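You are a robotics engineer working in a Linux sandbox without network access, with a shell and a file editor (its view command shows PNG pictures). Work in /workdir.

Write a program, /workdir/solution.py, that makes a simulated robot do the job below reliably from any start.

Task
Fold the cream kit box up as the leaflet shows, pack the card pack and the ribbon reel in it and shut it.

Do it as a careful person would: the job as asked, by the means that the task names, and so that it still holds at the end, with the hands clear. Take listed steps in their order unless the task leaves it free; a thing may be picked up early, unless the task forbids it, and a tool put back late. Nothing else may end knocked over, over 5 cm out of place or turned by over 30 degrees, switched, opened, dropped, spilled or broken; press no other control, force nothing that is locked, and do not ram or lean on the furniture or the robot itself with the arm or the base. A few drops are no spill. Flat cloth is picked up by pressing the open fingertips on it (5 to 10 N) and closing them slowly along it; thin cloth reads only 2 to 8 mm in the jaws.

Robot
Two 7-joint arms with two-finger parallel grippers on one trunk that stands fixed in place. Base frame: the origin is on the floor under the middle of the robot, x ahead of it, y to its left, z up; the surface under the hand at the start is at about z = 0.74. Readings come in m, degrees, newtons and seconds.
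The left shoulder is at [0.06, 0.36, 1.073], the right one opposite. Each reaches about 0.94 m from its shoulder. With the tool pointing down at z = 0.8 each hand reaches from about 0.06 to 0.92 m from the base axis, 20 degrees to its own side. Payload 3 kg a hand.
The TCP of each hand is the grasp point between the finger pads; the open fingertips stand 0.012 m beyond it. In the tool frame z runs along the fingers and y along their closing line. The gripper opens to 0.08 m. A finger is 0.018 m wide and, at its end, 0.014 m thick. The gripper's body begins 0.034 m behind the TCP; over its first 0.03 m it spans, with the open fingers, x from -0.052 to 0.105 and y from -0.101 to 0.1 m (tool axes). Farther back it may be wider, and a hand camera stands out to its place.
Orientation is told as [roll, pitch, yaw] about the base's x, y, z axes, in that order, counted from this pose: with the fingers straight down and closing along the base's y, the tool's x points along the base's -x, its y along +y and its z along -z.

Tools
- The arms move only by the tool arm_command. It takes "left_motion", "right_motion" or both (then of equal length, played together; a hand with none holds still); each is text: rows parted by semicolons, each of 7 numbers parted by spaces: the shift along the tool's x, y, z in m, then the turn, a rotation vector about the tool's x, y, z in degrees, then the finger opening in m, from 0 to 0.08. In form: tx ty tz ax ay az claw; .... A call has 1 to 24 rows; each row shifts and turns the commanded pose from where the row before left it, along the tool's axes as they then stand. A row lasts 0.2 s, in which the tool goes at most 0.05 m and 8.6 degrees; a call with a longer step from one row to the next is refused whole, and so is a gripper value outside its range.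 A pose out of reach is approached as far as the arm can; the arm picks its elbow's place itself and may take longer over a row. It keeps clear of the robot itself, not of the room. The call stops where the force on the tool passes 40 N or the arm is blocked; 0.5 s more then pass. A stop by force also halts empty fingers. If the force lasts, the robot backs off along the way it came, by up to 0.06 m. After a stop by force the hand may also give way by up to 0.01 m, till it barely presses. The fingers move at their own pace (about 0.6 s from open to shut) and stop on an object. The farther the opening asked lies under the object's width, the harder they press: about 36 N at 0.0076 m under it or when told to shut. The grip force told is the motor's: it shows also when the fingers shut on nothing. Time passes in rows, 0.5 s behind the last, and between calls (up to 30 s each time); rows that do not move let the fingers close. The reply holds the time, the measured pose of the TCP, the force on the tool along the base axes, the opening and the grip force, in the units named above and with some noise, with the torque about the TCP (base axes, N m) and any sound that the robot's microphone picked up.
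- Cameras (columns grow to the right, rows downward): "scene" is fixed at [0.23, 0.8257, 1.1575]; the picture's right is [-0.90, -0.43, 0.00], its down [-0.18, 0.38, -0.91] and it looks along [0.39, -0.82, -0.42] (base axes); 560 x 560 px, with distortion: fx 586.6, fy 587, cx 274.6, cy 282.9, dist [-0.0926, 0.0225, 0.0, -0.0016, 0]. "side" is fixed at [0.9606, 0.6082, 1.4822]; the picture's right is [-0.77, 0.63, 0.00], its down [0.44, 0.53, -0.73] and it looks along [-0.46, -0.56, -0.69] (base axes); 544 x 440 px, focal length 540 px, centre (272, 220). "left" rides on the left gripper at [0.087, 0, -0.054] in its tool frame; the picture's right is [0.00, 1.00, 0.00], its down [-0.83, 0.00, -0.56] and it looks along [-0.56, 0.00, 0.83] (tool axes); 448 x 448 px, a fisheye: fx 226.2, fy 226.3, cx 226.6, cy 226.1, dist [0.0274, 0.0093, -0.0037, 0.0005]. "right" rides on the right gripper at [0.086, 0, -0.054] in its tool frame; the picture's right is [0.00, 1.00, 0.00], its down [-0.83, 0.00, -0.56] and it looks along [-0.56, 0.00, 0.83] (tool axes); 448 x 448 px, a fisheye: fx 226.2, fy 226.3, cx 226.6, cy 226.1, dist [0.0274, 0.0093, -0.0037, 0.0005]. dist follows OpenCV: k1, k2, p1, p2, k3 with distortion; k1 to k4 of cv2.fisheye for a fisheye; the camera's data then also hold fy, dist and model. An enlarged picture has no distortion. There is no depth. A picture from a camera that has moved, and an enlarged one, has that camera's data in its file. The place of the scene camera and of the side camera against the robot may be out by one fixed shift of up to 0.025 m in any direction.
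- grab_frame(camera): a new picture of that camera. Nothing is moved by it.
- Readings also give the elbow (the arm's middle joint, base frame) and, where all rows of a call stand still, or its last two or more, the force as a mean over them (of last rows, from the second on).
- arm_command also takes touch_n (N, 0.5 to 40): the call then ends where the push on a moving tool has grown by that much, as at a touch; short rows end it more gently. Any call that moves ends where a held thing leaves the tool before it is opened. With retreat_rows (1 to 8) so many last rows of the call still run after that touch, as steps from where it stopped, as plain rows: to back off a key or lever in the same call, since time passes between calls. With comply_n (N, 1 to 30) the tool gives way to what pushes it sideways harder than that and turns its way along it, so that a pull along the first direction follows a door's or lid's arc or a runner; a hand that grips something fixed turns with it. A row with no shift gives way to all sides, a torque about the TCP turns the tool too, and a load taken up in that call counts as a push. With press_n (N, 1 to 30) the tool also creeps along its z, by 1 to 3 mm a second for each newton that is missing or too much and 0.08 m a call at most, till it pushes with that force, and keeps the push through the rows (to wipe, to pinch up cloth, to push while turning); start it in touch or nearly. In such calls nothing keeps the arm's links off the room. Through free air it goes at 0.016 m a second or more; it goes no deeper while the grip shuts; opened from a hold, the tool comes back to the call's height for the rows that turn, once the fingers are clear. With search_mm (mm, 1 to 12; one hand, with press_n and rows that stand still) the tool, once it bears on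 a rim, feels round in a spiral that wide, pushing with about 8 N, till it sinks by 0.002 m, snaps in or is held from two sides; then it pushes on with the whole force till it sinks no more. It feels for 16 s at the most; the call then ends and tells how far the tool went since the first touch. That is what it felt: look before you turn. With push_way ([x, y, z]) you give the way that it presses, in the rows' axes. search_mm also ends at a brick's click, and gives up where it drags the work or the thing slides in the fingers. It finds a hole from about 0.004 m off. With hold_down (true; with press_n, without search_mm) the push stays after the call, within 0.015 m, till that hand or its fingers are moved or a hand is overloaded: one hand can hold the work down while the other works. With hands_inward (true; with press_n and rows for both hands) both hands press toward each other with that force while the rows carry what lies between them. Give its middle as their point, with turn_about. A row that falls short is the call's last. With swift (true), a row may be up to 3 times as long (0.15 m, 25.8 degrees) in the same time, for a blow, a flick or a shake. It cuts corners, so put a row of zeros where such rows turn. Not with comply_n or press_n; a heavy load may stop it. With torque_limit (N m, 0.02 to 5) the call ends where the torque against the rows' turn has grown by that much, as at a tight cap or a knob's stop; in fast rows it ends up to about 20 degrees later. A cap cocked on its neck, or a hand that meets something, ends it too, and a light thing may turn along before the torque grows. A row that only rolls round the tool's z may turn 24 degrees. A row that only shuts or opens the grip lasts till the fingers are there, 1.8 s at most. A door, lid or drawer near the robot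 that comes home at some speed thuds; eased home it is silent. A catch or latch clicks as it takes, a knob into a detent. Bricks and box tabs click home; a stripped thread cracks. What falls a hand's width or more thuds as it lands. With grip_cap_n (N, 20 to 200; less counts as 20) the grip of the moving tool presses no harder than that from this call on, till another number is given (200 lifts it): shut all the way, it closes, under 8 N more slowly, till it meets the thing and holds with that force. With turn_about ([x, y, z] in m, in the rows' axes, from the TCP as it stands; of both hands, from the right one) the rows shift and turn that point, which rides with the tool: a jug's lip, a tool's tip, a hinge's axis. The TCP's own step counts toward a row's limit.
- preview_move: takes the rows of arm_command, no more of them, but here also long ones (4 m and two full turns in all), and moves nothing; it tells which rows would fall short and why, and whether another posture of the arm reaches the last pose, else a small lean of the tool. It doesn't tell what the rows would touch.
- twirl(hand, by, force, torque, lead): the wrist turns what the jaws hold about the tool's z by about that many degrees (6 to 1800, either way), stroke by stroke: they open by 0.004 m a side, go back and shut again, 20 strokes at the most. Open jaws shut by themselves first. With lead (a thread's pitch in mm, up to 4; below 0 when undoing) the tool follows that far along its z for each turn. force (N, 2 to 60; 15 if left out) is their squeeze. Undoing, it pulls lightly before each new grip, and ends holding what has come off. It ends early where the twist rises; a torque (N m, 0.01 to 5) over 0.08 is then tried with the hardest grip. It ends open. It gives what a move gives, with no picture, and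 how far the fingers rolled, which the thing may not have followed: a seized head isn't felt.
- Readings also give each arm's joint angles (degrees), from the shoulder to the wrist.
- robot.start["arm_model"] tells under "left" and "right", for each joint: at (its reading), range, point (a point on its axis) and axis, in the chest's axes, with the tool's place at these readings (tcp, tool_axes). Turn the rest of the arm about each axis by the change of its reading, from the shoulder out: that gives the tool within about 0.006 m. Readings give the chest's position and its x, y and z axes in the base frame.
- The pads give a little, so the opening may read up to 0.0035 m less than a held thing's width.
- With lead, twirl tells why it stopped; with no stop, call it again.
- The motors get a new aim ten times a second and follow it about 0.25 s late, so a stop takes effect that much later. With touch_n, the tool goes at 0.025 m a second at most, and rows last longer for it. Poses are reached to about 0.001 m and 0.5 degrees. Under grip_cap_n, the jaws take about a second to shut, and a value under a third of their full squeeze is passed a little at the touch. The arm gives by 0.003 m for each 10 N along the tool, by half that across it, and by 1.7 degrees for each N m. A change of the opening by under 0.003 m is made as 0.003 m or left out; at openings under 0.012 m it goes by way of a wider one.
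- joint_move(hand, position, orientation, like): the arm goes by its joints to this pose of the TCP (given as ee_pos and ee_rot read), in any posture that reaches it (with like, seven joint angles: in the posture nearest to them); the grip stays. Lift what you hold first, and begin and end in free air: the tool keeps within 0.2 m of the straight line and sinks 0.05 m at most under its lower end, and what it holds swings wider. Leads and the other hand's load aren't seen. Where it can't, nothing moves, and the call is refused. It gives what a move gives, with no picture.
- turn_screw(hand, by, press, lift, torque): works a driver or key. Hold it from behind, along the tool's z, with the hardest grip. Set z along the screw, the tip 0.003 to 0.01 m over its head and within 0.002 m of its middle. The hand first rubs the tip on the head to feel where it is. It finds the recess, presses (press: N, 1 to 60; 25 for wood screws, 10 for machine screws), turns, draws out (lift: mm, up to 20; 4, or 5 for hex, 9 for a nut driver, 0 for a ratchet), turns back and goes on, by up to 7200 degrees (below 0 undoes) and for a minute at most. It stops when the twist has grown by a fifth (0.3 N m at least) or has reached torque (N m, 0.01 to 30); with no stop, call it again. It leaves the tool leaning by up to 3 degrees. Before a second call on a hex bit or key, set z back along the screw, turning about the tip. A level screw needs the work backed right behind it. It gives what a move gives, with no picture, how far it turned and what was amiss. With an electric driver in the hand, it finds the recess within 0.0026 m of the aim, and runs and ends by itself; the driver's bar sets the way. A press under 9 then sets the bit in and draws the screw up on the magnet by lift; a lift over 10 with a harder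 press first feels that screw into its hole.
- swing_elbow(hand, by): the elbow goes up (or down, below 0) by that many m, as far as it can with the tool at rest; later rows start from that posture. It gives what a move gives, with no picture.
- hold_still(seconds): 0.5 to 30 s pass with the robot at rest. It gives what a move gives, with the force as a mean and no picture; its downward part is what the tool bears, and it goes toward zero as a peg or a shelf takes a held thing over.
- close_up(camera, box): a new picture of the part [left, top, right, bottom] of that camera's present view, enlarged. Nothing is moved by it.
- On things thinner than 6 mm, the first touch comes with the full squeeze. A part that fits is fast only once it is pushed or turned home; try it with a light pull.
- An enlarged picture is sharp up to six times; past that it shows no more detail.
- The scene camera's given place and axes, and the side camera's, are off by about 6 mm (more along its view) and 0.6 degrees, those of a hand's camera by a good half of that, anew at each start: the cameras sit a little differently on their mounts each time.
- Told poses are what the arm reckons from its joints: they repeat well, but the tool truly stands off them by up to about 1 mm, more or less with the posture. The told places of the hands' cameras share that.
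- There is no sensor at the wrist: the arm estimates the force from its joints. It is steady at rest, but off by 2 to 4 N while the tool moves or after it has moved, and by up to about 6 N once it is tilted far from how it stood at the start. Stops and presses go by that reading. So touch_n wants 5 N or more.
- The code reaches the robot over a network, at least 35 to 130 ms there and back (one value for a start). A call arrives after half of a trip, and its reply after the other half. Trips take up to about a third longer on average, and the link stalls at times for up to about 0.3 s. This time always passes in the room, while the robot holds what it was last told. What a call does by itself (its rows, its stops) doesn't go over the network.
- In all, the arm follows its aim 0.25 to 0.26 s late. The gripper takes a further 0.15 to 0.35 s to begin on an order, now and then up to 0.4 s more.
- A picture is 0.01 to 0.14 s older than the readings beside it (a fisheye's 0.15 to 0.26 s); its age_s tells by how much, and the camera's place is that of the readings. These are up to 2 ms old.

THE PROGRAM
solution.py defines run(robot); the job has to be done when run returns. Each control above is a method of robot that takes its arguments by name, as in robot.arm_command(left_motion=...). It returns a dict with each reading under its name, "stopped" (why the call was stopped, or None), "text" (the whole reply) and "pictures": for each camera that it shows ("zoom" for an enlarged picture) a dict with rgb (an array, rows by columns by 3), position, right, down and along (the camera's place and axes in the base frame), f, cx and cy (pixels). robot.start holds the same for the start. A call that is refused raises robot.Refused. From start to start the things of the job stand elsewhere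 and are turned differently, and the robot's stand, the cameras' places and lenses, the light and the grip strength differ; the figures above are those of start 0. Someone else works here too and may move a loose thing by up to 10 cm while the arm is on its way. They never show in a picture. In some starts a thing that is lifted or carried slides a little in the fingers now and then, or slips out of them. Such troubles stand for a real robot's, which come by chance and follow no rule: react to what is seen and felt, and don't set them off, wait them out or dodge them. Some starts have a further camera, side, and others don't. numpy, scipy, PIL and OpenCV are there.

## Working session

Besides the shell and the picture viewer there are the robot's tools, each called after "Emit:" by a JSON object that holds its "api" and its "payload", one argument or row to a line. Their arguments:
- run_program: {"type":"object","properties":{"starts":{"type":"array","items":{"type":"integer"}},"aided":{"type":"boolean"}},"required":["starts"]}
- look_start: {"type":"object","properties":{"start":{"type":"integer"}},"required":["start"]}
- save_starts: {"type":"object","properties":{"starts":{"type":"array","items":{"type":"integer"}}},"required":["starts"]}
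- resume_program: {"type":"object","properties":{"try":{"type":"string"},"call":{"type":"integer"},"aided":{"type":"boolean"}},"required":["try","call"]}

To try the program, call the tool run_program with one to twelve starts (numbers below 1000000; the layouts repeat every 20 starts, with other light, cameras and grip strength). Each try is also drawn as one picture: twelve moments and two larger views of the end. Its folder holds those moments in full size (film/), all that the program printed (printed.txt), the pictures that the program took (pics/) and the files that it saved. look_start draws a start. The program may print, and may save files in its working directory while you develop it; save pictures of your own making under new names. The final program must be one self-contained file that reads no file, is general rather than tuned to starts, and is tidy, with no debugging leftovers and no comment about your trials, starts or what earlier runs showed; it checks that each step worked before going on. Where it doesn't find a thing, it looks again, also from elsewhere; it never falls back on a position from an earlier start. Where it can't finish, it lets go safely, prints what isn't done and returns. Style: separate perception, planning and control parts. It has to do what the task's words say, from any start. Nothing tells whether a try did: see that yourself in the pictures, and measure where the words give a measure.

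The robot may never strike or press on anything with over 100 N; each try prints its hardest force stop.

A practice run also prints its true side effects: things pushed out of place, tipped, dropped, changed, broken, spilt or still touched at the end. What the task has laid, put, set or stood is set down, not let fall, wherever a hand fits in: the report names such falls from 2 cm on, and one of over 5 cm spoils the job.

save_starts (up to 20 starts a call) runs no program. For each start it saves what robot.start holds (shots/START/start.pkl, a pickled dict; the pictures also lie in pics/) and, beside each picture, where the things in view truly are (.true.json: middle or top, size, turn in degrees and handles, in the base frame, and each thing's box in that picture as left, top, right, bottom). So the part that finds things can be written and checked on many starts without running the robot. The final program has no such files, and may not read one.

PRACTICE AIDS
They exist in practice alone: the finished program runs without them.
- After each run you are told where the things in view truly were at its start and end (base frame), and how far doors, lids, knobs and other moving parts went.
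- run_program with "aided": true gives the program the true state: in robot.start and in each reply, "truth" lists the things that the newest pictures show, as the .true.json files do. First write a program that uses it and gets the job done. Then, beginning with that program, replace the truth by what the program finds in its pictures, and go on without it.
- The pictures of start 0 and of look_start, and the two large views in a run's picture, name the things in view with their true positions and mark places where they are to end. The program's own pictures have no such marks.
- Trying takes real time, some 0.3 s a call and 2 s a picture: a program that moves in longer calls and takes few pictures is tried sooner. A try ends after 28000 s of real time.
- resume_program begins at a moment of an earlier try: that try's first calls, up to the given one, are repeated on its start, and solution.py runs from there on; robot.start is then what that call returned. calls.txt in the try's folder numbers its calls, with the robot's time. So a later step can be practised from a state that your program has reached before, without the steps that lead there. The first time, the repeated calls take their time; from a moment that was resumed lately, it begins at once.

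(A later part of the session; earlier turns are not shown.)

Emit:
{"api": "run_program", "payload": {
  "starts": [9,10,12,14,16,18,19],
  "aided": true
}}

```text
start 9: the program ran to its end; ended at 1058 s after 523 calls; force stops 1, the hardest at 45 N; side effects: none; picture: runs/095_start9/film.png
truly, at the start (base frame, m): cream kit box middle [0.632, 0.091, 0.741], turned -21.0 degrees; card pack middle [0.678, -0.216, 0.756], turned 104.0 degrees; cream kit box inside top [0.633, 0.093, 0.743], turned -21.0 degrees; ribbon reel middle [0.55, -0.24, 0.756], turned 101.0 degrees; goods board middle [0.609, -0.229, 0.744], turned 101.0 degrees; cream kit box left side middle [0.527, 0.132, 0.741], turned to -0.0 degrees (shut 90.0, open 0.0); cream kit box left front ear middle [0.494, 0.045, 0.741], turned to -0.0 degrees (shut 90.0, open 0.0); cream kit box left back ear middle [0.56, 0.218, 0.741], turned to 0.0 degrees (shut 90.0, open 0.0); cream kit box front wall middle [0.599, 0.004, 0.741], turned to -0.0 degrees (shut 90.0, open 0.0); cream kit box inner wall middle [0.578, -0.051, 0.741], turned to -0.0 degrees (shut 90.0, open 0.0); cream kit box back wall middle [0.666, 0.178, 0.741], turned to -0.0 degrees (shut 90.0, open 0.0); cream kit box wall top middle [0.588, -0.024, 0.741], turned to -0.0 degrees (shut 90.0, open 0.0); cream kit box left lid wing middle [0.603, 0.3, 0.741], turned to 0.0 degrees (shut 90.0, open 0.0); cream kit box lid middle [0.697, 0.261, 0.741], turned to -0.0 degrees (shut 90.0, open 0.0); cream kit box right front ear middle [0.705, -0.036, 0.741], turned to -0.0 degrees (shut 90.0, open 0.0); cream kit box right side middle [0.738, 0.051, 0.741], turned to -0.0 degrees (shut 90.0, open 0.0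)
truly, at the end (base frame, m): cream kit box middle [0.546, 0.1, 0.741], turned 1.0 degrees; card pack middle [0.571, 0.104, 0.751], turned -179.0 degrees; cream kit box inside top [0.546, 0.102, 0.743], turned 1.0 degrees; ribbon reel middle [0.501, 0.101, 0.751], turned 101.0 degrees; cream kit box wall top middle [0.547, 0.037, 0.795], turned to 78.5 degrees (shut 90.0, open 0.0); cream kit box front wall middle [0.547, 0.033, 0.768], turned to 89.6 degrees (shut 90.0, open 0.0); cream kit box inner wall middle [0.547, 0.04, 0.77], turned to 100.6 degrees (shut 90.0, open 0.0); cream kit box lid flap middle [0.547, 0.045, 0.77], turned to 86.2 degrees (shut 90.0, open 0.0); cream kit box left front ear middle [0.49, 0.036, 0.768], turned to 89.6 degrees (shut 90.0, open 0.0); cream kit box right front ear middle [0.605, 0.037, 0.768], turned to 89.6 degrees (shut 90.0, open 0.0); cream kit box lid middle [0.546, 0.107, 0.793], turned to 93.6 degrees (shut 90.0, open 0.0); cream kit box left lid wing middle [0.464, 0.104, 0.773], turned to 88.3 degrees (shut 90.0, open 0.0); cream kit box right lid wing middle [0.629, 0.106, 0.773], turned to 88.0 degrees (shut 90.0, open 0.0); cream kit box left side middle [0.46, 0.099, 0.768], turned to 89.5 degrees (shut 90.0, open 0.0); cream kit box right side middle [0.633, 0.101, 0.768], turned to 89.5 degrees (shut 90.0, open 0.0); cream kit box back wall middle [0.546, 0.168, 0.768], turned to 87.7 degrees (shut 90.0, open 0.0)
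truly, parts that move: cream kit box left side turns from 90 (shut) to 0 (open) degrees: -0 at the start, -0 to 146.2 on the way, 89.5 at the end; cream kit box left front ear turns from 90 (shut) to 0 (open) degrees: -0 at the start, -22.9 to 143.4 on the way, 89.6 at the end; cream kit box left back ear turns from 90 (shut) to 0 (open) degrees: 0 at the start, -23.1 to 145.9 on the way, 89.5 at the end; cream kit box front wall turns from 90 (shut) to 0 (open) degrees: -0 at the start, -0.2 to 90.5 on the way, 89.6 at the end; cream kit box inner wall turns from 90 (shut) to 0 (open) degrees: -0 at the start, -0 to 125.9 on the way, 100.6 at the end; cream kit box back wall turns from 90 (shut) to 0 (open) degrees: -0 at the start, -3.1 to 87.7 on the way, 87.7 at the end; cream kit box wall top turns from 90 (shut) to 0 (open) degrees: -0 at the start, -0 to 80.4 on the way, 78.5 at the end; cream kit box left lid wing turns from 90 (shut) to 0 (open) degrees: 0 at the start, -0.1 to 149.8 on the way, 88.3 at the end

start 10: the program ran to its end; ended at 1049 s after 506 calls; force stops 0; side effects: none; picture: runs/095_start10/film.png
truly, at the start (base frame, m): cream kit box middle [0.414, 0.158, 0.741], turned 13.0 degrees; card pack middle [0.528, -0.162, 0.756], turned 99.0 degrees; cream kit box inside top [0.414, 0.159, 0.743], turned 13.0 degrees; ribbon reel middle [0.399, -0.175, 0.756], turned 96.0 degrees; cream kit box right side middle [0.524, 0.184, 0.741], turned to -0.0 degrees (shut 90.0, open 0.0); cream kit box right back ear middle [0.503, 0.274, 0.741], turned to 0.0 degrees (shut 90.0, open 0.0); cream kit box right front ear middle [0.545, 0.094, 0.741], turned to -0.0 degrees (shut 90.0, open 0.0); cream kit box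 back wall middle [0.393, 0.249, 0.741], turned to -0.0 degrees (shut 90.0, open 0.0); cream kit box front wall middle [0.436, 0.067, 0.741], turned to -0.0 degrees (shut 90.0, open 0.0); goods board middle [0.459, -0.169, 0.744], turned 96.0 degrees; cream kit box right lid wing middle [0.47, 0.361, 0.741], turned to 0.0 degrees (shut 90.0, open 0.0); leaflet middle [0.789, 0.089, 0.873], turned -102.0 degrees; cream kit box wall top middle [0.443, 0.038, 0.741], turned to -0.0 degrees (shut 90.0, open 0.0); cream kit box inner wall middle [0.449, 0.009, 0.741], turned to -0.0 degrees (shut 90.0, open 0.0); cream kit box lid middle [0.372, 0.334, 0.741], turned to -0.0 degrees (shut 90.0, open 0.0); cream kit box left side middle [0.304, 0.132, 0.741], turned to -0.0 degrees (shut 90.0, open 0.0)
truly, at the end (base frame, m): cream kit box middle [0.482, 0.11, 0.741], turned 0.0 degrees; card pack middle [0.507, 0.115, 0.751], turned -180.0 degrees; cream kit box inside top [0.482, 0.112, 0.743], turned 0.0 degrees; ribbon reel middle [0.44, 0.117, 0.751], turned 96.0 degrees; cream kit box wall top middle [0.482, 0.047, 0.795], turned to 78.3 degrees (shut 90.0, open 0.0); cream kit box front wall middle [0.482, 0.044, 0.768], turned to 89.6 degrees (shut 90.0, open 0.0); cream kit box inner wall middle [0.482, 0.051, 0.77], turned to 100.7 degrees (shut 90.0, open 0.0); cream kit box lid flap middle [0.482, 0.054, 0.769], turned to 88.3 degrees (shut 90.0, open 0.0); cream kit box right front ear middle [0.539, 0.047, 0.768], turned to 89.6 degrees (shut 90.0, open 0.0); cream kit box left front ear middle [0.424, 0.047, 0.768], turned to 89.6 degrees (shut 90.0, open 0.0); cream kit box lid middle [0.482, 0.116, 0.793], turned to 91.9 degrees (shut 90.0, open 0.0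); cream kit box right lid wing middle [0.564, 0.113, 0.773], turned to 88.8 degrees (shut 90.0, open 0.0); cream kit box left lid wing middle [0.399, 0.113, 0.773], turned to 88.0 degrees (shut 90.0, open 0.0); cream kit box right side middle [0.568, 0.111, 0.768], turned to 89.4 degrees (shut 90.0, open 0.0); cream kit box left side middle [0.395, 0.11, 0.768], turned to 89.4 degrees (shut 90.0, open 0.0); cream kit box back wall middle [0.482, 0.177, 0.768], turned to 89.7 degrees (shut 90.0, open 0.0)
truly, parts that move: cream kit box right side turns from 90 (shut) to 0 (open) degrees: -0 at the start, -0 to 144.5 on the way, 89.4 at the end; cream kit box right back ear turns from 90 (shut) to 0 (open) degrees: 0 at the start, -18.5 to 142.4 on the way, 89.6 at the end; cream kit box right front ear turns from 90 (shut) to 0 (open) degrees: -0 at the start, -18.3 to 144.1 on the way, 89.6 at the end; cream kit box back wall turns from 90 (shut) to 0 (open) degrees: -0 at the start, -3.3 to 90.1 on the way, 89.7 at the end; cream kit box front wall turns from 90 (shut) to 0 (open) degrees: -0 at the start, -0.2 to 90.5 on the way, 89.6 at the end; cream kit box right lid wing turns from 90 (shut) to 0 (open) degrees: 0 at the start, 0 to 149.1 on the way, 88.8 at the end; cream kit box wall top turns from 90 (shut) to 0 (open) degrees: -0 at the start, -0 to 80.3 on the way, 78.3 at the end; cream kit box inner wall turns from 90 (shut) to 0 (open) degrees: -0 at the start, -0 to 127.2 on the way, 100.7 at the end

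start 12: the program ran to its end; ended at 858 s after 416 calls; force stops 0; side effects: none; picture: runs/095_start12/film.png
truly, at the start (base frame, m): cream kit box middle [0.569, 0.107, 0.741], turned -6.0 degrees; card pack middle [0.606, -0.199, 0.756], turned -84.0 degrees; cream kit box inside top [0.569, 0.109, 0.743], turned -6.0 degrees; ribbon reel middle [0.736, -0.192, 0.756], turned -87.0 degrees; cream kit box back wall middle [0.579, 0.2, 0.741], turned to -0.0 degrees (shut 90.0, open 0.0); cream kit box right back ear middle [0.691, 0.187, 0.741], turned to 0.0 degrees (shut 90.0, open 0.0); cream kit box lid middle [0.589, 0.287, 0.741], turned to -0.0 degrees (shut 90.0, open 0.0); cream kit box right lid wing middle [0.69, 0.279, 0.741], turned to 0.0 degrees (shut 90.0, open 0.0); cream kit box right side middle [0.682, 0.095, 0.741], turned to -0.0 degrees (shut 90.0, open 0.0); goods board middle [0.676, -0.195, 0.744], turned -87.0 degrees; cream kit box left back ear middle [0.467, 0.211, 0.741], turned to 0.0 degrees (shut 90.0, open 0.0); cream kit box left lid wing middle [0.488, 0.301, 0.741], turned to 0.0 degrees (shut 90.0, open 0.0); cream kit box inner wall middle [0.553, -0.045, 0.741], turned to -0.0 degrees (shut 90.0, open 0.0); cream kit box left side middle [0.457, 0.119, 0.741], turned to -0.0 degrees (shut 90.0, open 0.0); cream kit box lid flap middle [0.597, 0.37, 0.741], turned to 0.0 degrees (shut 90.0, open 0.0); cream kit box front wall middle [0.559, 0.014, 0.741], turned to -0.0 degrees (shut 90.0, open 0.0)
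truly, at the end (base frame, m): cream kit box middle [0.485, 0.097, 0.742], turned 0.0 degrees; card pack middle [0.606, -0.199, 0.756], turned -84.0 degrees; cream kit box inside top [0.485, 0.099, 0.743], turned 0.0 degrees; ribbon reel middle [0.736, -0.192, 0.756], turned -87.0 degrees; cream kit box inner wall middle [0.485, 0.021, 0.804], turned to 37.2 degrees (shut 90.0, open 0.0); cream kit box wall top middle [0.485, -0.001, 0.786], turned to 57.3 degrees (shut 90.0, open 0.0); cream kit box front wall middle [0.485, 0.014, 0.762], turned to 51.8 degrees (shut 90.0, open 0.0); cream kit box left front ear middle [0.426, 0.031, 0.77], turned to 86.4 degrees (shut 90.0, open 0.0); cream kit box right front ear middle [0.544, 0.031, 0.77], turned to 84.7 degrees (shut 90.0, open 0.0); cream kit box left side middle [0.397, 0.096, 0.768], turned to 86.9 degrees (shut 90.0, open 0.0); cream kit box right side middle [0.573, 0.097, 0.768], turned to 86.4 degrees (shut 90.0, open 0.0); cream kit box lid flap middle [0.483, 0.361, 0.742], turned to 0.1 degrees (shut 90.0, open 0.0); cream kit box lid middle [0.483, 0.278, 0.741], turned to 0.0 degrees (shut 90.0, open 0.0); cream kit box left back ear middle [0.425, 0.162, 0.77], turned to 86.4 degrees (shut 90.0, open 0.0); cream kit box right back ear middle [0.543, 0.164, 0.77], turned to 83.7 degrees (shut 90.0, open 0.0); cream kit box left lid wing middle [0.382, 0.28, 0.742], turned to 0.3 degrees (shut 90.0, open 0.0)
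truly, parts that move: cream kit box back wall turns from 90 (shut) to 0 (open) degrees: -0 at the start, -0.9 to 0.3 on the way, -0 at the end; cream kit box right back ear turns from 90 (shut) to 0 (open) degrees: 0 at the start, -18.6 to 142.1 on the way, 83.7 at the end; cream kit box lid turns from 90 (shut) to 0 (open) degrees: -0 at the start, -0.2 to 0.7 on the way, 0 at the end; cream kit box right lid wing turns from 90 (shut) to 0 (open) degrees: 0 at the start, 0 to 0.3 on the way, 0.3 at the end; cream kit box right side turns from 90 (shut) to 0 (open) degrees: -0 at the start, -0 to 144.5 on the way, 86.4 at the end; cream kit box left back ear turns from 90 (shut) to 0 (open) degrees: 0 at the start, -20.7 to 146.3 on the way, 86.4 at the end; cream kit box left lid wing turns from 90 (shut) to 0 (open) degrees: 0 at the start, 0 to 0.3 on the way, 0.3 at the end; cream kit box inner wall turns from 90 (shut) to 0 (open) degrees: -0 at the start, -0 to 65.2 on the way, 37.2 at the end

start 14: the program ran to its end; ended at 1028 s after 518 calls; force stops 0; side effects: none; picture: runs/095_start14/film.png
truly, at the start (base frame, m): cream kit box middle [0.531, 0.016, 0.741], turned 9.0 degrees; card pack middle [0.497, -0.294, 0.756], turned -71.0 degrees; cream kit box inside top [0.531, 0.018, 0.743], turned 9.0 degrees; ribbon reel middle [0.623, -0.26, 0.756], turned -74.0 degrees; goods board middle [0.565, -0.276, 0.744], turned -74.0 degrees; cream kit box back wall middle [0.516, 0.108, 0.741], turned to -0.0 degrees (shut 90.0, open 0.0); cream kit box left back ear middle [0.405, 0.089, 0.741], turned to 0.0 degrees (shut 90.0, open 0.0); cream kit box left side middle [0.42, -0.002, 0.741], turned to -0.0 degrees (shut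 90.0, open 0.0); cream kit box left front ear middle [0.435, -0.094, 0.741], turned to -0.0 degrees (shut 90.0, open 0.0); cream kit box inner wall middle [0.556, -0.134, 0.741], turned to -0.0 degrees (shut 90.0, open 0.0); cream kit box lid middle [0.502, 0.195, 0.741], turned to -0.0 degrees (shut 90.0, open 0.0); cream kit box left lid wing middle [0.401, 0.181, 0.741], turned to 0.0 degrees (shut 90.0, open 0.0); cream kit box wall top middle [0.551, -0.105, 0.741], turned to -0.0 degrees (shut 90.0, open 0.0); cream kit box right back ear middle [0.628, 0.126, 0.741], turned to 0.0 degrees (shut 90.0, open 0.0); cream kit box front wall middle [0.546, -0.076, 0.741], turned to -0.0 degrees (shut 90.0, open 0.0); cream kit box right side middle [0.643, 0.034, 0.741], turned to -0.0 degrees (shut 90.0, open 0.0)
truly, at the end (base frame, m): cream kit box middle [0.494, 0.086, 0.741], turned 1.0 degrees; card pack middle [0.519, 0.09, 0.751], turned 1.0 degrees; cream kit box inside top [0.494, 0.087, 0.743], turned 1.0 degrees; ribbon reel middle [0.451, 0.087, 0.751], turned -74.0 degrees; cream kit box wall top middle [0.496, 0.022, 0.795], turned to 79.1 degrees (shut 90.0, open 0.0); cream kit box front wall middle [0.496, 0.019, 0.768], turned to 89.6 degrees (shut 90.0, open 0.0); cream kit box inner wall middle [0.495, 0.026, 0.77], turned to 100.0 degrees (shut 90.0, open 0.0); cream kit box lid flap middle [0.495, 0.03, 0.771], turned to 88.7 degrees (shut 90.0, open 0.0); cream kit box right front ear middle [0.553, 0.023, 0.768], turned to 89.6 degrees (shut 90.0, open 0.0); cream kit box left front ear middle [0.438, 0.021, 0.768], turned to 89.6 degrees (shut 90.0, open 0.0); cream kit box lid middle [0.494, 0.091, 0.794], turned to 91.4 degrees (shut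 90.0, open 0.0); cream kit box right lid wing middle [0.577, 0.09, 0.774], turned to 88.0 degrees (shut 90.0, open 0.0); cream kit box left lid wing middle [0.412, 0.087, 0.774], turned to 88.9 degrees (shut 90.0, open 0.0); cream kit box right side middle [0.581, 0.087, 0.768], turned to 89.3 degrees (shut 90.0, open 0.0); cream kit box left side middle [0.407, 0.084, 0.768], turned to 89.3 degrees (shut 90.0, open 0.0); cream kit box back wall middle [0.493, 0.152, 0.768], turned to 89.4 degrees (shut 90.0, open 0.0)
truly, parts that move: cream kit box back wall turns from 90 (shut) to 0 (open) degrees: -0 at the start, -2.6 to 89.5 on the way, 89.4 at the end; cream kit box left back ear turns from 90 (shut) to 0 (open) degrees: 0 at the start, -24 to 144.1 on the way, 89.6 at the end; cream kit box left side turns from 90 (shut) to 0 (open) degrees: -0 at the start, -0 to 146.6 on the way, 89.3 at the end; cream kit box left front ear turns from 90 (shut) to 0 (open) degrees: -0 at the start, -23.7 to 144.1 on the way, 89.6 at the end; cream kit box inner wall turns from 90 (shut) to 0 (open) degrees: -0 at the start, -0 to 127.2 on the way, 100 at the end; cream kit box lid turns from 90 (shut) to 0 (open) degrees: -0 at the start, -1 to 91.4 on the way, 91.4 at the end; cream kit box left lid wing turns from 90 (shut) to 0 (open) degrees: 0 at the start, 0 to 149.5 on the way, 88.9 at the end; cream kit box wall top turns from 90 (shut) to 0 (open) degrees: -0 at the start, -0.1 to 80.9 on the way, 79.1 at the end

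start 16: the program ran to its end; ended at 1048 s after 525 calls; force stops 0; side effects: none; picture: runs/095_start16/film.png
truly, at the start (base frame, m): cream kit box middle [0.537, 0.017, 0.741], turned 4.0 degrees; card pack middle [0.539, -0.259, 0.756], turned -85.0 degrees; cream kit box inside top [0.536, 0.019, 0.743], turned 4.0 degrees; ribbon reel middle [0.669, -0.255, 0.756], turned -88.0 degrees; cream kit box right back ear middle [0.643, 0.117, 0.741], turned to 0.0 degrees (shut 90.0, open 0.0); cream kit box right lid wing middle [0.625, 0.208, 0.741], turned to 0.0 degrees (shut 90.0, open 0.0); cream kit box right side middle [0.649, 0.025, 0.741], turned to -0.0 degrees (shut 90.0, open 0.0); cream kit box back wall middle [0.53, 0.11, 0.741], turned to -0.0 degrees (shut 90.0, open 0.0); cream kit box lid middle [0.524, 0.198, 0.741], turned to -0.0 degrees (shut 90.0, open 0.0); leaflet middle [0.888, -0.013, 0.873], turned -93.0 degrees; cream kit box right front ear middle [0.656, -0.067, 0.741], turned to -0.0 degrees (shut 90.0, open 0.0); cream kit box lid flap middle [0.519, 0.281, 0.741], turned to 0.0 degrees (shut 90.0, open 0.0); goods board middle [0.609, -0.257, 0.744], turned -88.0 degrees; cream kit box left back ear middle [0.417, 0.102, 0.741], turned to 0.0 degrees (shut 90.0, open 0.0); cream kit box front wall middle [0.543, -0.076, 0.741], turned to -0.0 degrees (shut 90.0, open 0.0); cream kit box left lid wing middle [0.423, 0.194, 0.741], turned to 0.0 degrees (shut 90.0, open 0.0)
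truly, at the end (base frame, m): cream kit box middle [0.499, 0.086, 0.741], turned 1.0 degrees; card pack middle [0.523, 0.091, 0.751], turned 0.0 degrees; cream kit box inside top [0.499, 0.088, 0.743], turned 1.0 degrees; ribbon reel middle [0.457, 0.087, 0.751], turned -87.0 degrees; cream kit box wall top middle [0.5, 0.023, 0.795], turned to 78.8 degrees (shut 90.0, open 0.0); cream kit box lid flap middle [0.5, 0.03, 0.772], turned to 89.3 degrees (shut 90.0, open 0.0); cream kit box front wall middle [0.5, 0.019, 0.768], turned to 89.6 degrees (shut 90.0, open 0.0); cream kit box inner wall middle [0.5, 0.026, 0.77], turned to 100.2 degrees (shut 90.0, open 0.0); cream kit box left front ear middle [0.443, 0.022, 0.768], turned to 89.6 degrees (shut 90.0, open 0.0); cream kit box right front ear middle [0.558, 0.023, 0.768], turned to 89.6 degrees (shut 90.0, open 0.0); cream kit box lid middle [0.499, 0.091, 0.794], turned to 90.8 degrees (shut 90.0, open 0.0); cream kit box left lid wing middle [0.417, 0.088, 0.775], turned to 88.4 degrees (shut 90.0, open 0.0); cream kit box right lid wing middle [0.582, 0.089, 0.775], turned to 88.0 degrees (shut 90.0, open 0.0); cream kit box left side middle [0.413, 0.085, 0.768], turned to 89.3 degrees (shut 90.0, open 0.0); cream kit box right side middle [0.586, 0.087, 0.768], turned to 89.3 degrees (shut 90.0, open 0.0); cream kit box back wall middle [0.499, 0.153, 0.768], turned to 89.5 degrees (shut 90.0, open 0.0)
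truly, parts that move: cream kit box right back ear turns from 90 (shut) to 0 (open) degrees: 0 at the start, -13.8 to 144 on the way, 89.6 at the end; cream kit box right lid wing turns from 90 (shut) to 0 (open) degrees: 0 at the start, 0 to 147.1 on the way, 88 at the end; cream kit box right side turns from 90 (shut) to 0 (open) degrees: -0 at the start, -0 to 142.8 on the way, 89.3 at the end; cream kit box back wall turns from 90 (shut) to 0 (open) degrees: -0 at the start, -2.9 to 89.9 on the way, 89.5 at the end; cream kit box lid turns from 90 (shut) to 0 (open) degrees: -0 at the start, -1.5 to 90.8 on the way, 90.8 at the end; cream kit box right front ear turns from 90 (shut) to 0 (open) degrees: -0 at the start, -13.6 to 143.3 on the way, 89.6 at the end; cream kit box lid flap turns from 90 (shut) to 0 (open) degrees: 0 at the start, 0 to 105.6 on the way, 89.3 at the end; cream kit box left back ear turns from 90 (shut) to 0 (open) degrees: 0 at the start, -23.3 to 144.3 on the way, 89.6 at the end

start 18: the program ran to its end; ended at 137 s after 98 calls; force stops 0; side effects: none; picture: runs/095_start18/film.png
truly, at the start (base frame, m): cream kit box middle [0.567, 0.097, 0.741], turned -27.0 degrees; card pack middle [0.659, -0.216, 0.756], turned 98.0 degrees; cream kit box inside top [0.568, 0.099, 0.743], turned -27.0 degrees; ribbon reel middle [0.529, -0.226, 0.756], turned 95.0 degrees; cream kit box back wall middle [0.61, 0.18, 0.741], turned to -0.0 degrees (shut 90.0, open 0.0); cream kit box left back ear middle [0.509, 0.231, 0.741], turned to 0.0 degrees (shut 90.0, open 0.0); cream kit box lid middle [0.65, 0.258, 0.741], turned to -0.0 degrees (shut 90.0, open 0.0); goods board middle [0.589, -0.222, 0.744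], turned 95.0 degrees; cream kit box left side middle [0.466, 0.149, 0.741], turned to -0.0 degrees (shut 90.0, open 0.0); cream kit box right back ear middle [0.71, 0.127, 0.741], turned to 0.0 degrees (shut 90.0, open 0.0); cream kit box right side middle [0.667, 0.045, 0.741], turned to -0.0 degrees (shut 90.0, open 0.0); cream kit box left lid wing middle [0.561, 0.308, 0.741], turned to 0.0 degrees (shut 90.0, open 0.0); cream kit box right lid wing middle [0.742, 0.214, 0.741], turned to 0.0 degrees (shut 90.0, open 0.0); cream kit box front wall middle [0.524, 0.014, 0.741], turned to -0.0 degrees (shut 90.0, open 0.0); cream kit box left front ear middle [0.424, 0.067, 0.741], turned to -0.0 degrees (shut 90.0, open 0.0); cream kit box wall top middle [0.51, -0.012, 0.741], turned to -0.0 degrees (shut 90.0, open 0.0)
truly, at the end (base frame, m): cream kit box middle [0.567, 0.097, 0.741], turned -27.0 degrees; card pack middle [0.659, -0.216, 0.756], turned 98.0 degrees; cream kit box inside top [0.568, 0.099, 0.743], turned -27.0 degrees; ribbon reel middle [0.529, -0.226, 0.756], turned 95.0 degrees; cream kit box front wall middle [0.524, 0.014, 0.741], turned to -0.0 degrees (shut 90.0, open 0.0); cream kit box wall top middle [0.51, -0.012, 0.741], turned to -0.0 degrees (shut 90.0, open 0.0); cream kit box inner wall middle [0.497, -0.038, 0.741], turned to -0.0 degrees (shut 90.0, open 0.0); cream kit box left front ear middle [0.424, 0.067, 0.741], turned to -0.0 degrees (shut 90.0, open 0.0); cream kit box right front ear middle [0.625, -0.037, 0.741], turned to -0.0 degrees (shut 90.0, open 0.0); cream kit box lid flap middle [0.689, 0.332, 0.741], turned to 0.0 degrees (shut 90.0, open 0.0); cream kit box lid middle [0.65, 0.258, 0.741], turned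 to -0.0 degrees (shut 90.0, open 0.0); cream kit box left side middle [0.466, 0.149, 0.741], turned to -0.0 degrees (shut 90.0, open 0.0); cream kit box right side middle [0.667, 0.045, 0.741], turned to -0.0 degrees (shut 90.0, open 0.0); cream kit box right lid wing middle [0.742, 0.214, 0.741], turned to 0.0 degrees (shut 90.0, open 0.0); cream kit box left lid wing middle [0.561, 0.308, 0.741], turned to 0.0 degrees (shut 90.0, open 0.0); cream kit box back wall middle [0.61, 0.18, 0.741], turned to -0.0 degrees (shut 90.0, open 0.0)
truly, parts that move: cream kit box back wall turns from 90 (shut) to 0 (open) degrees: -0 at the start, -0 to -0 on the way, -0 at the end; cream kit box left back ear turns from 90 (shut) to 0 (open) degrees: 0 at the start, 0 to 0 on the way, 0 at the end; cream kit box lid turns from 90 (shut) to 0 (open) degrees: -0 at the start, -0 to -0 on the way, -0 at the end; cream kit box left side turns from 90 (shut) to 0 (open) degrees: -0 at the start, -0 to -0 on the way, -0 at the end; cream kit box right back ear turns from 90 (shut) to 0 (open) degrees: 0 at the start, 0 to 0 on the way, 0 at the end; cream kit box right side turns from 90 (shut) to 0 (open) degrees: -0 at the start, -0 to -0 on the way, -0 at the end; cream kit box left lid wing turns from 90 (shut) to 0 (open) degrees: 0 at the start, 0 to 0 on the way, 0 at the end; cream kit box right lid wing turns from 90 (shut) to 0 (open) degrees: 0 at the start, 0 to 0 on the way, 0 at the end

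start 19: the program ran to its end; ended at 1035 s after 482 calls; force stops 0; side effects: none; picture: runs/095_start19/film.png
truly, at the start (base frame, m): cream kit box middle [0.572, 0.113, 0.741], turned 9.0 degrees; card pack middle [0.483, -0.219, 0.756], turned -102.0 degrees; cream kit box inside top [0.572, 0.115, 0.743], turned 9.0 degrees; ribbon reel middle [0.608, -0.254, 0.756], turned -105.0 degrees; cream kit box back wall middle [0.558, 0.205, 0.741], turned to -0.0 degrees (shut 90.0, open 0.0); cream kit box left back ear middle [0.446, 0.187, 0.741], turned to 0.0 degrees (shut 90.0, open 0.0); goods board middle [0.55, -0.238, 0.744], turned -105.0 degrees; cream kit box left side middle [0.461, 0.095, 0.741], turned to -0.0 degrees (shut 90.0, open 0.0); cream kit box lid middle [0.544, 0.292, 0.741], turned to -0.0 degrees (shut 90.0, open 0.0); cream kit box left lid wing middle [0.443, 0.279, 0.741], turned to 0.0 degrees (shut 90.0, open 0.0); cream kit box right back ear middle [0.669, 0.222, 0.741], turned to 0.0 degrees (shut 90.0, open 0.0); cream kit box front wall middle [0.587, 0.021, 0.741], turned to -0.0 degrees (shut 90.0, open 0.0); cream kit box right side middle [0.684, 0.131, 0.741], turned to -0.0 degrees (shut 90.0, open 0.0); cream kit box left front ear middle [0.475, 0.004, 0.741], turned to -0.0 degrees (shut 90.0, open 0.0); cream kit box right lid wing middle [0.644, 0.311, 0.741], turned to 0.0 degrees (shut 90.0, open 0.0); cream kit box lid flap middle [0.531, 0.375, 0.741], turned to 0.0 degrees (shut 90.0, open 0.0)
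truly, at the end (base frame, m): cream kit box middle [0.498, 0.091, 0.741], turned 1.0 degrees; card pack middle [0.521, 0.094, 0.751], turned 1.0 degrees; cream kit box inside top [0.498, 0.093, 0.743], turned 1.0 degrees; ribbon reel middle [0.453, 0.094, 0.751], turned -103.0 degrees; cream kit box wall top middle [0.499, 0.027, 0.795], turned to 80.3 degrees (shut 90.0, open 0.0); cream kit box front wall middle [0.499, 0.024, 0.768], turned to 89.5 degrees (shut 90.0, open 0.0); cream kit box inner wall middle [0.499, 0.031, 0.77], turned to 98.8 degrees (shut 90.0, open 0.0); cream kit box lid flap middle [0.499, 0.035, 0.768], turned to 88.3 degrees (shut 90.0, open 0.0); cream kit box left front ear middle [0.441, 0.027, 0.768], turned to 89.6 degrees (shut 90.0, open 0.0); cream kit box right front ear middle [0.556, 0.029, 0.768], turned to 89.6 degrees (shut 90.0, open 0.0); cream kit box lid middle [0.498, 0.096, 0.793], turned to 91.9 degrees (shut 90.0, open 0.0); cream kit box left lid wing middle [0.415, 0.092, 0.773], turned to 88.6 degrees (shut 90.0, open 0.0); cream kit box right lid wing middle [0.58, 0.095, 0.773], turned to 88.0 degrees (shut 90.0, open 0.0); cream kit box left side middle [0.411, 0.09, 0.768], turned to 89.4 degrees (shut 90.0, open 0.0); cream kit box right side middle [0.584, 0.092, 0.768], turned to 89.4 degrees (shut 90.0, open 0.0); cream kit box back wall middle [0.497, 0.158, 0.768], turned to 89.9 degrees (shut 90.0, open 0.0)
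truly, parts that move: cream kit box back wall turns from 90 (shut) to 0 (open) degrees: -0 at the start, -1.5 to 90.2 on the way, 89.9 at the end; cream kit box left back ear turns from 90 (shut) to 0 (open) degrees: 0 at the start, -24.2 to 143.7 on the way, 89.6 at the end; cream kit box left side turns from 90 (shut) to 0 (open) degrees: -0 at the start, -0 to 146.6 on the way, 89.4 at the end; cream kit box lid turns from 90 (shut) to 0 (open) degrees: -0 at the start, -1.1 to 91.9 on the way, 91.9 at the end; cream kit box left lid wing turns from 90 (shut) to 0 (open) degrees: 0 at the start, 0 to 149 on the way, 88.6 at the end; cream kit box right back ear turns from 90 (shut) to 0 (open) degrees: 0 at the start, -19.5 to 143 on the way, 89.6 at the end; cream kit box front wall turns from 90 (shut) to 0 (open) degrees: -0 at the start, -0.6 to 90.5 on the way, 89.5 at the end; cream kit box right side turns from 90 (shut) to 0 (open) degrees: -0 at the start, -0 to 144.9 on the way, 89.4 at the end
```

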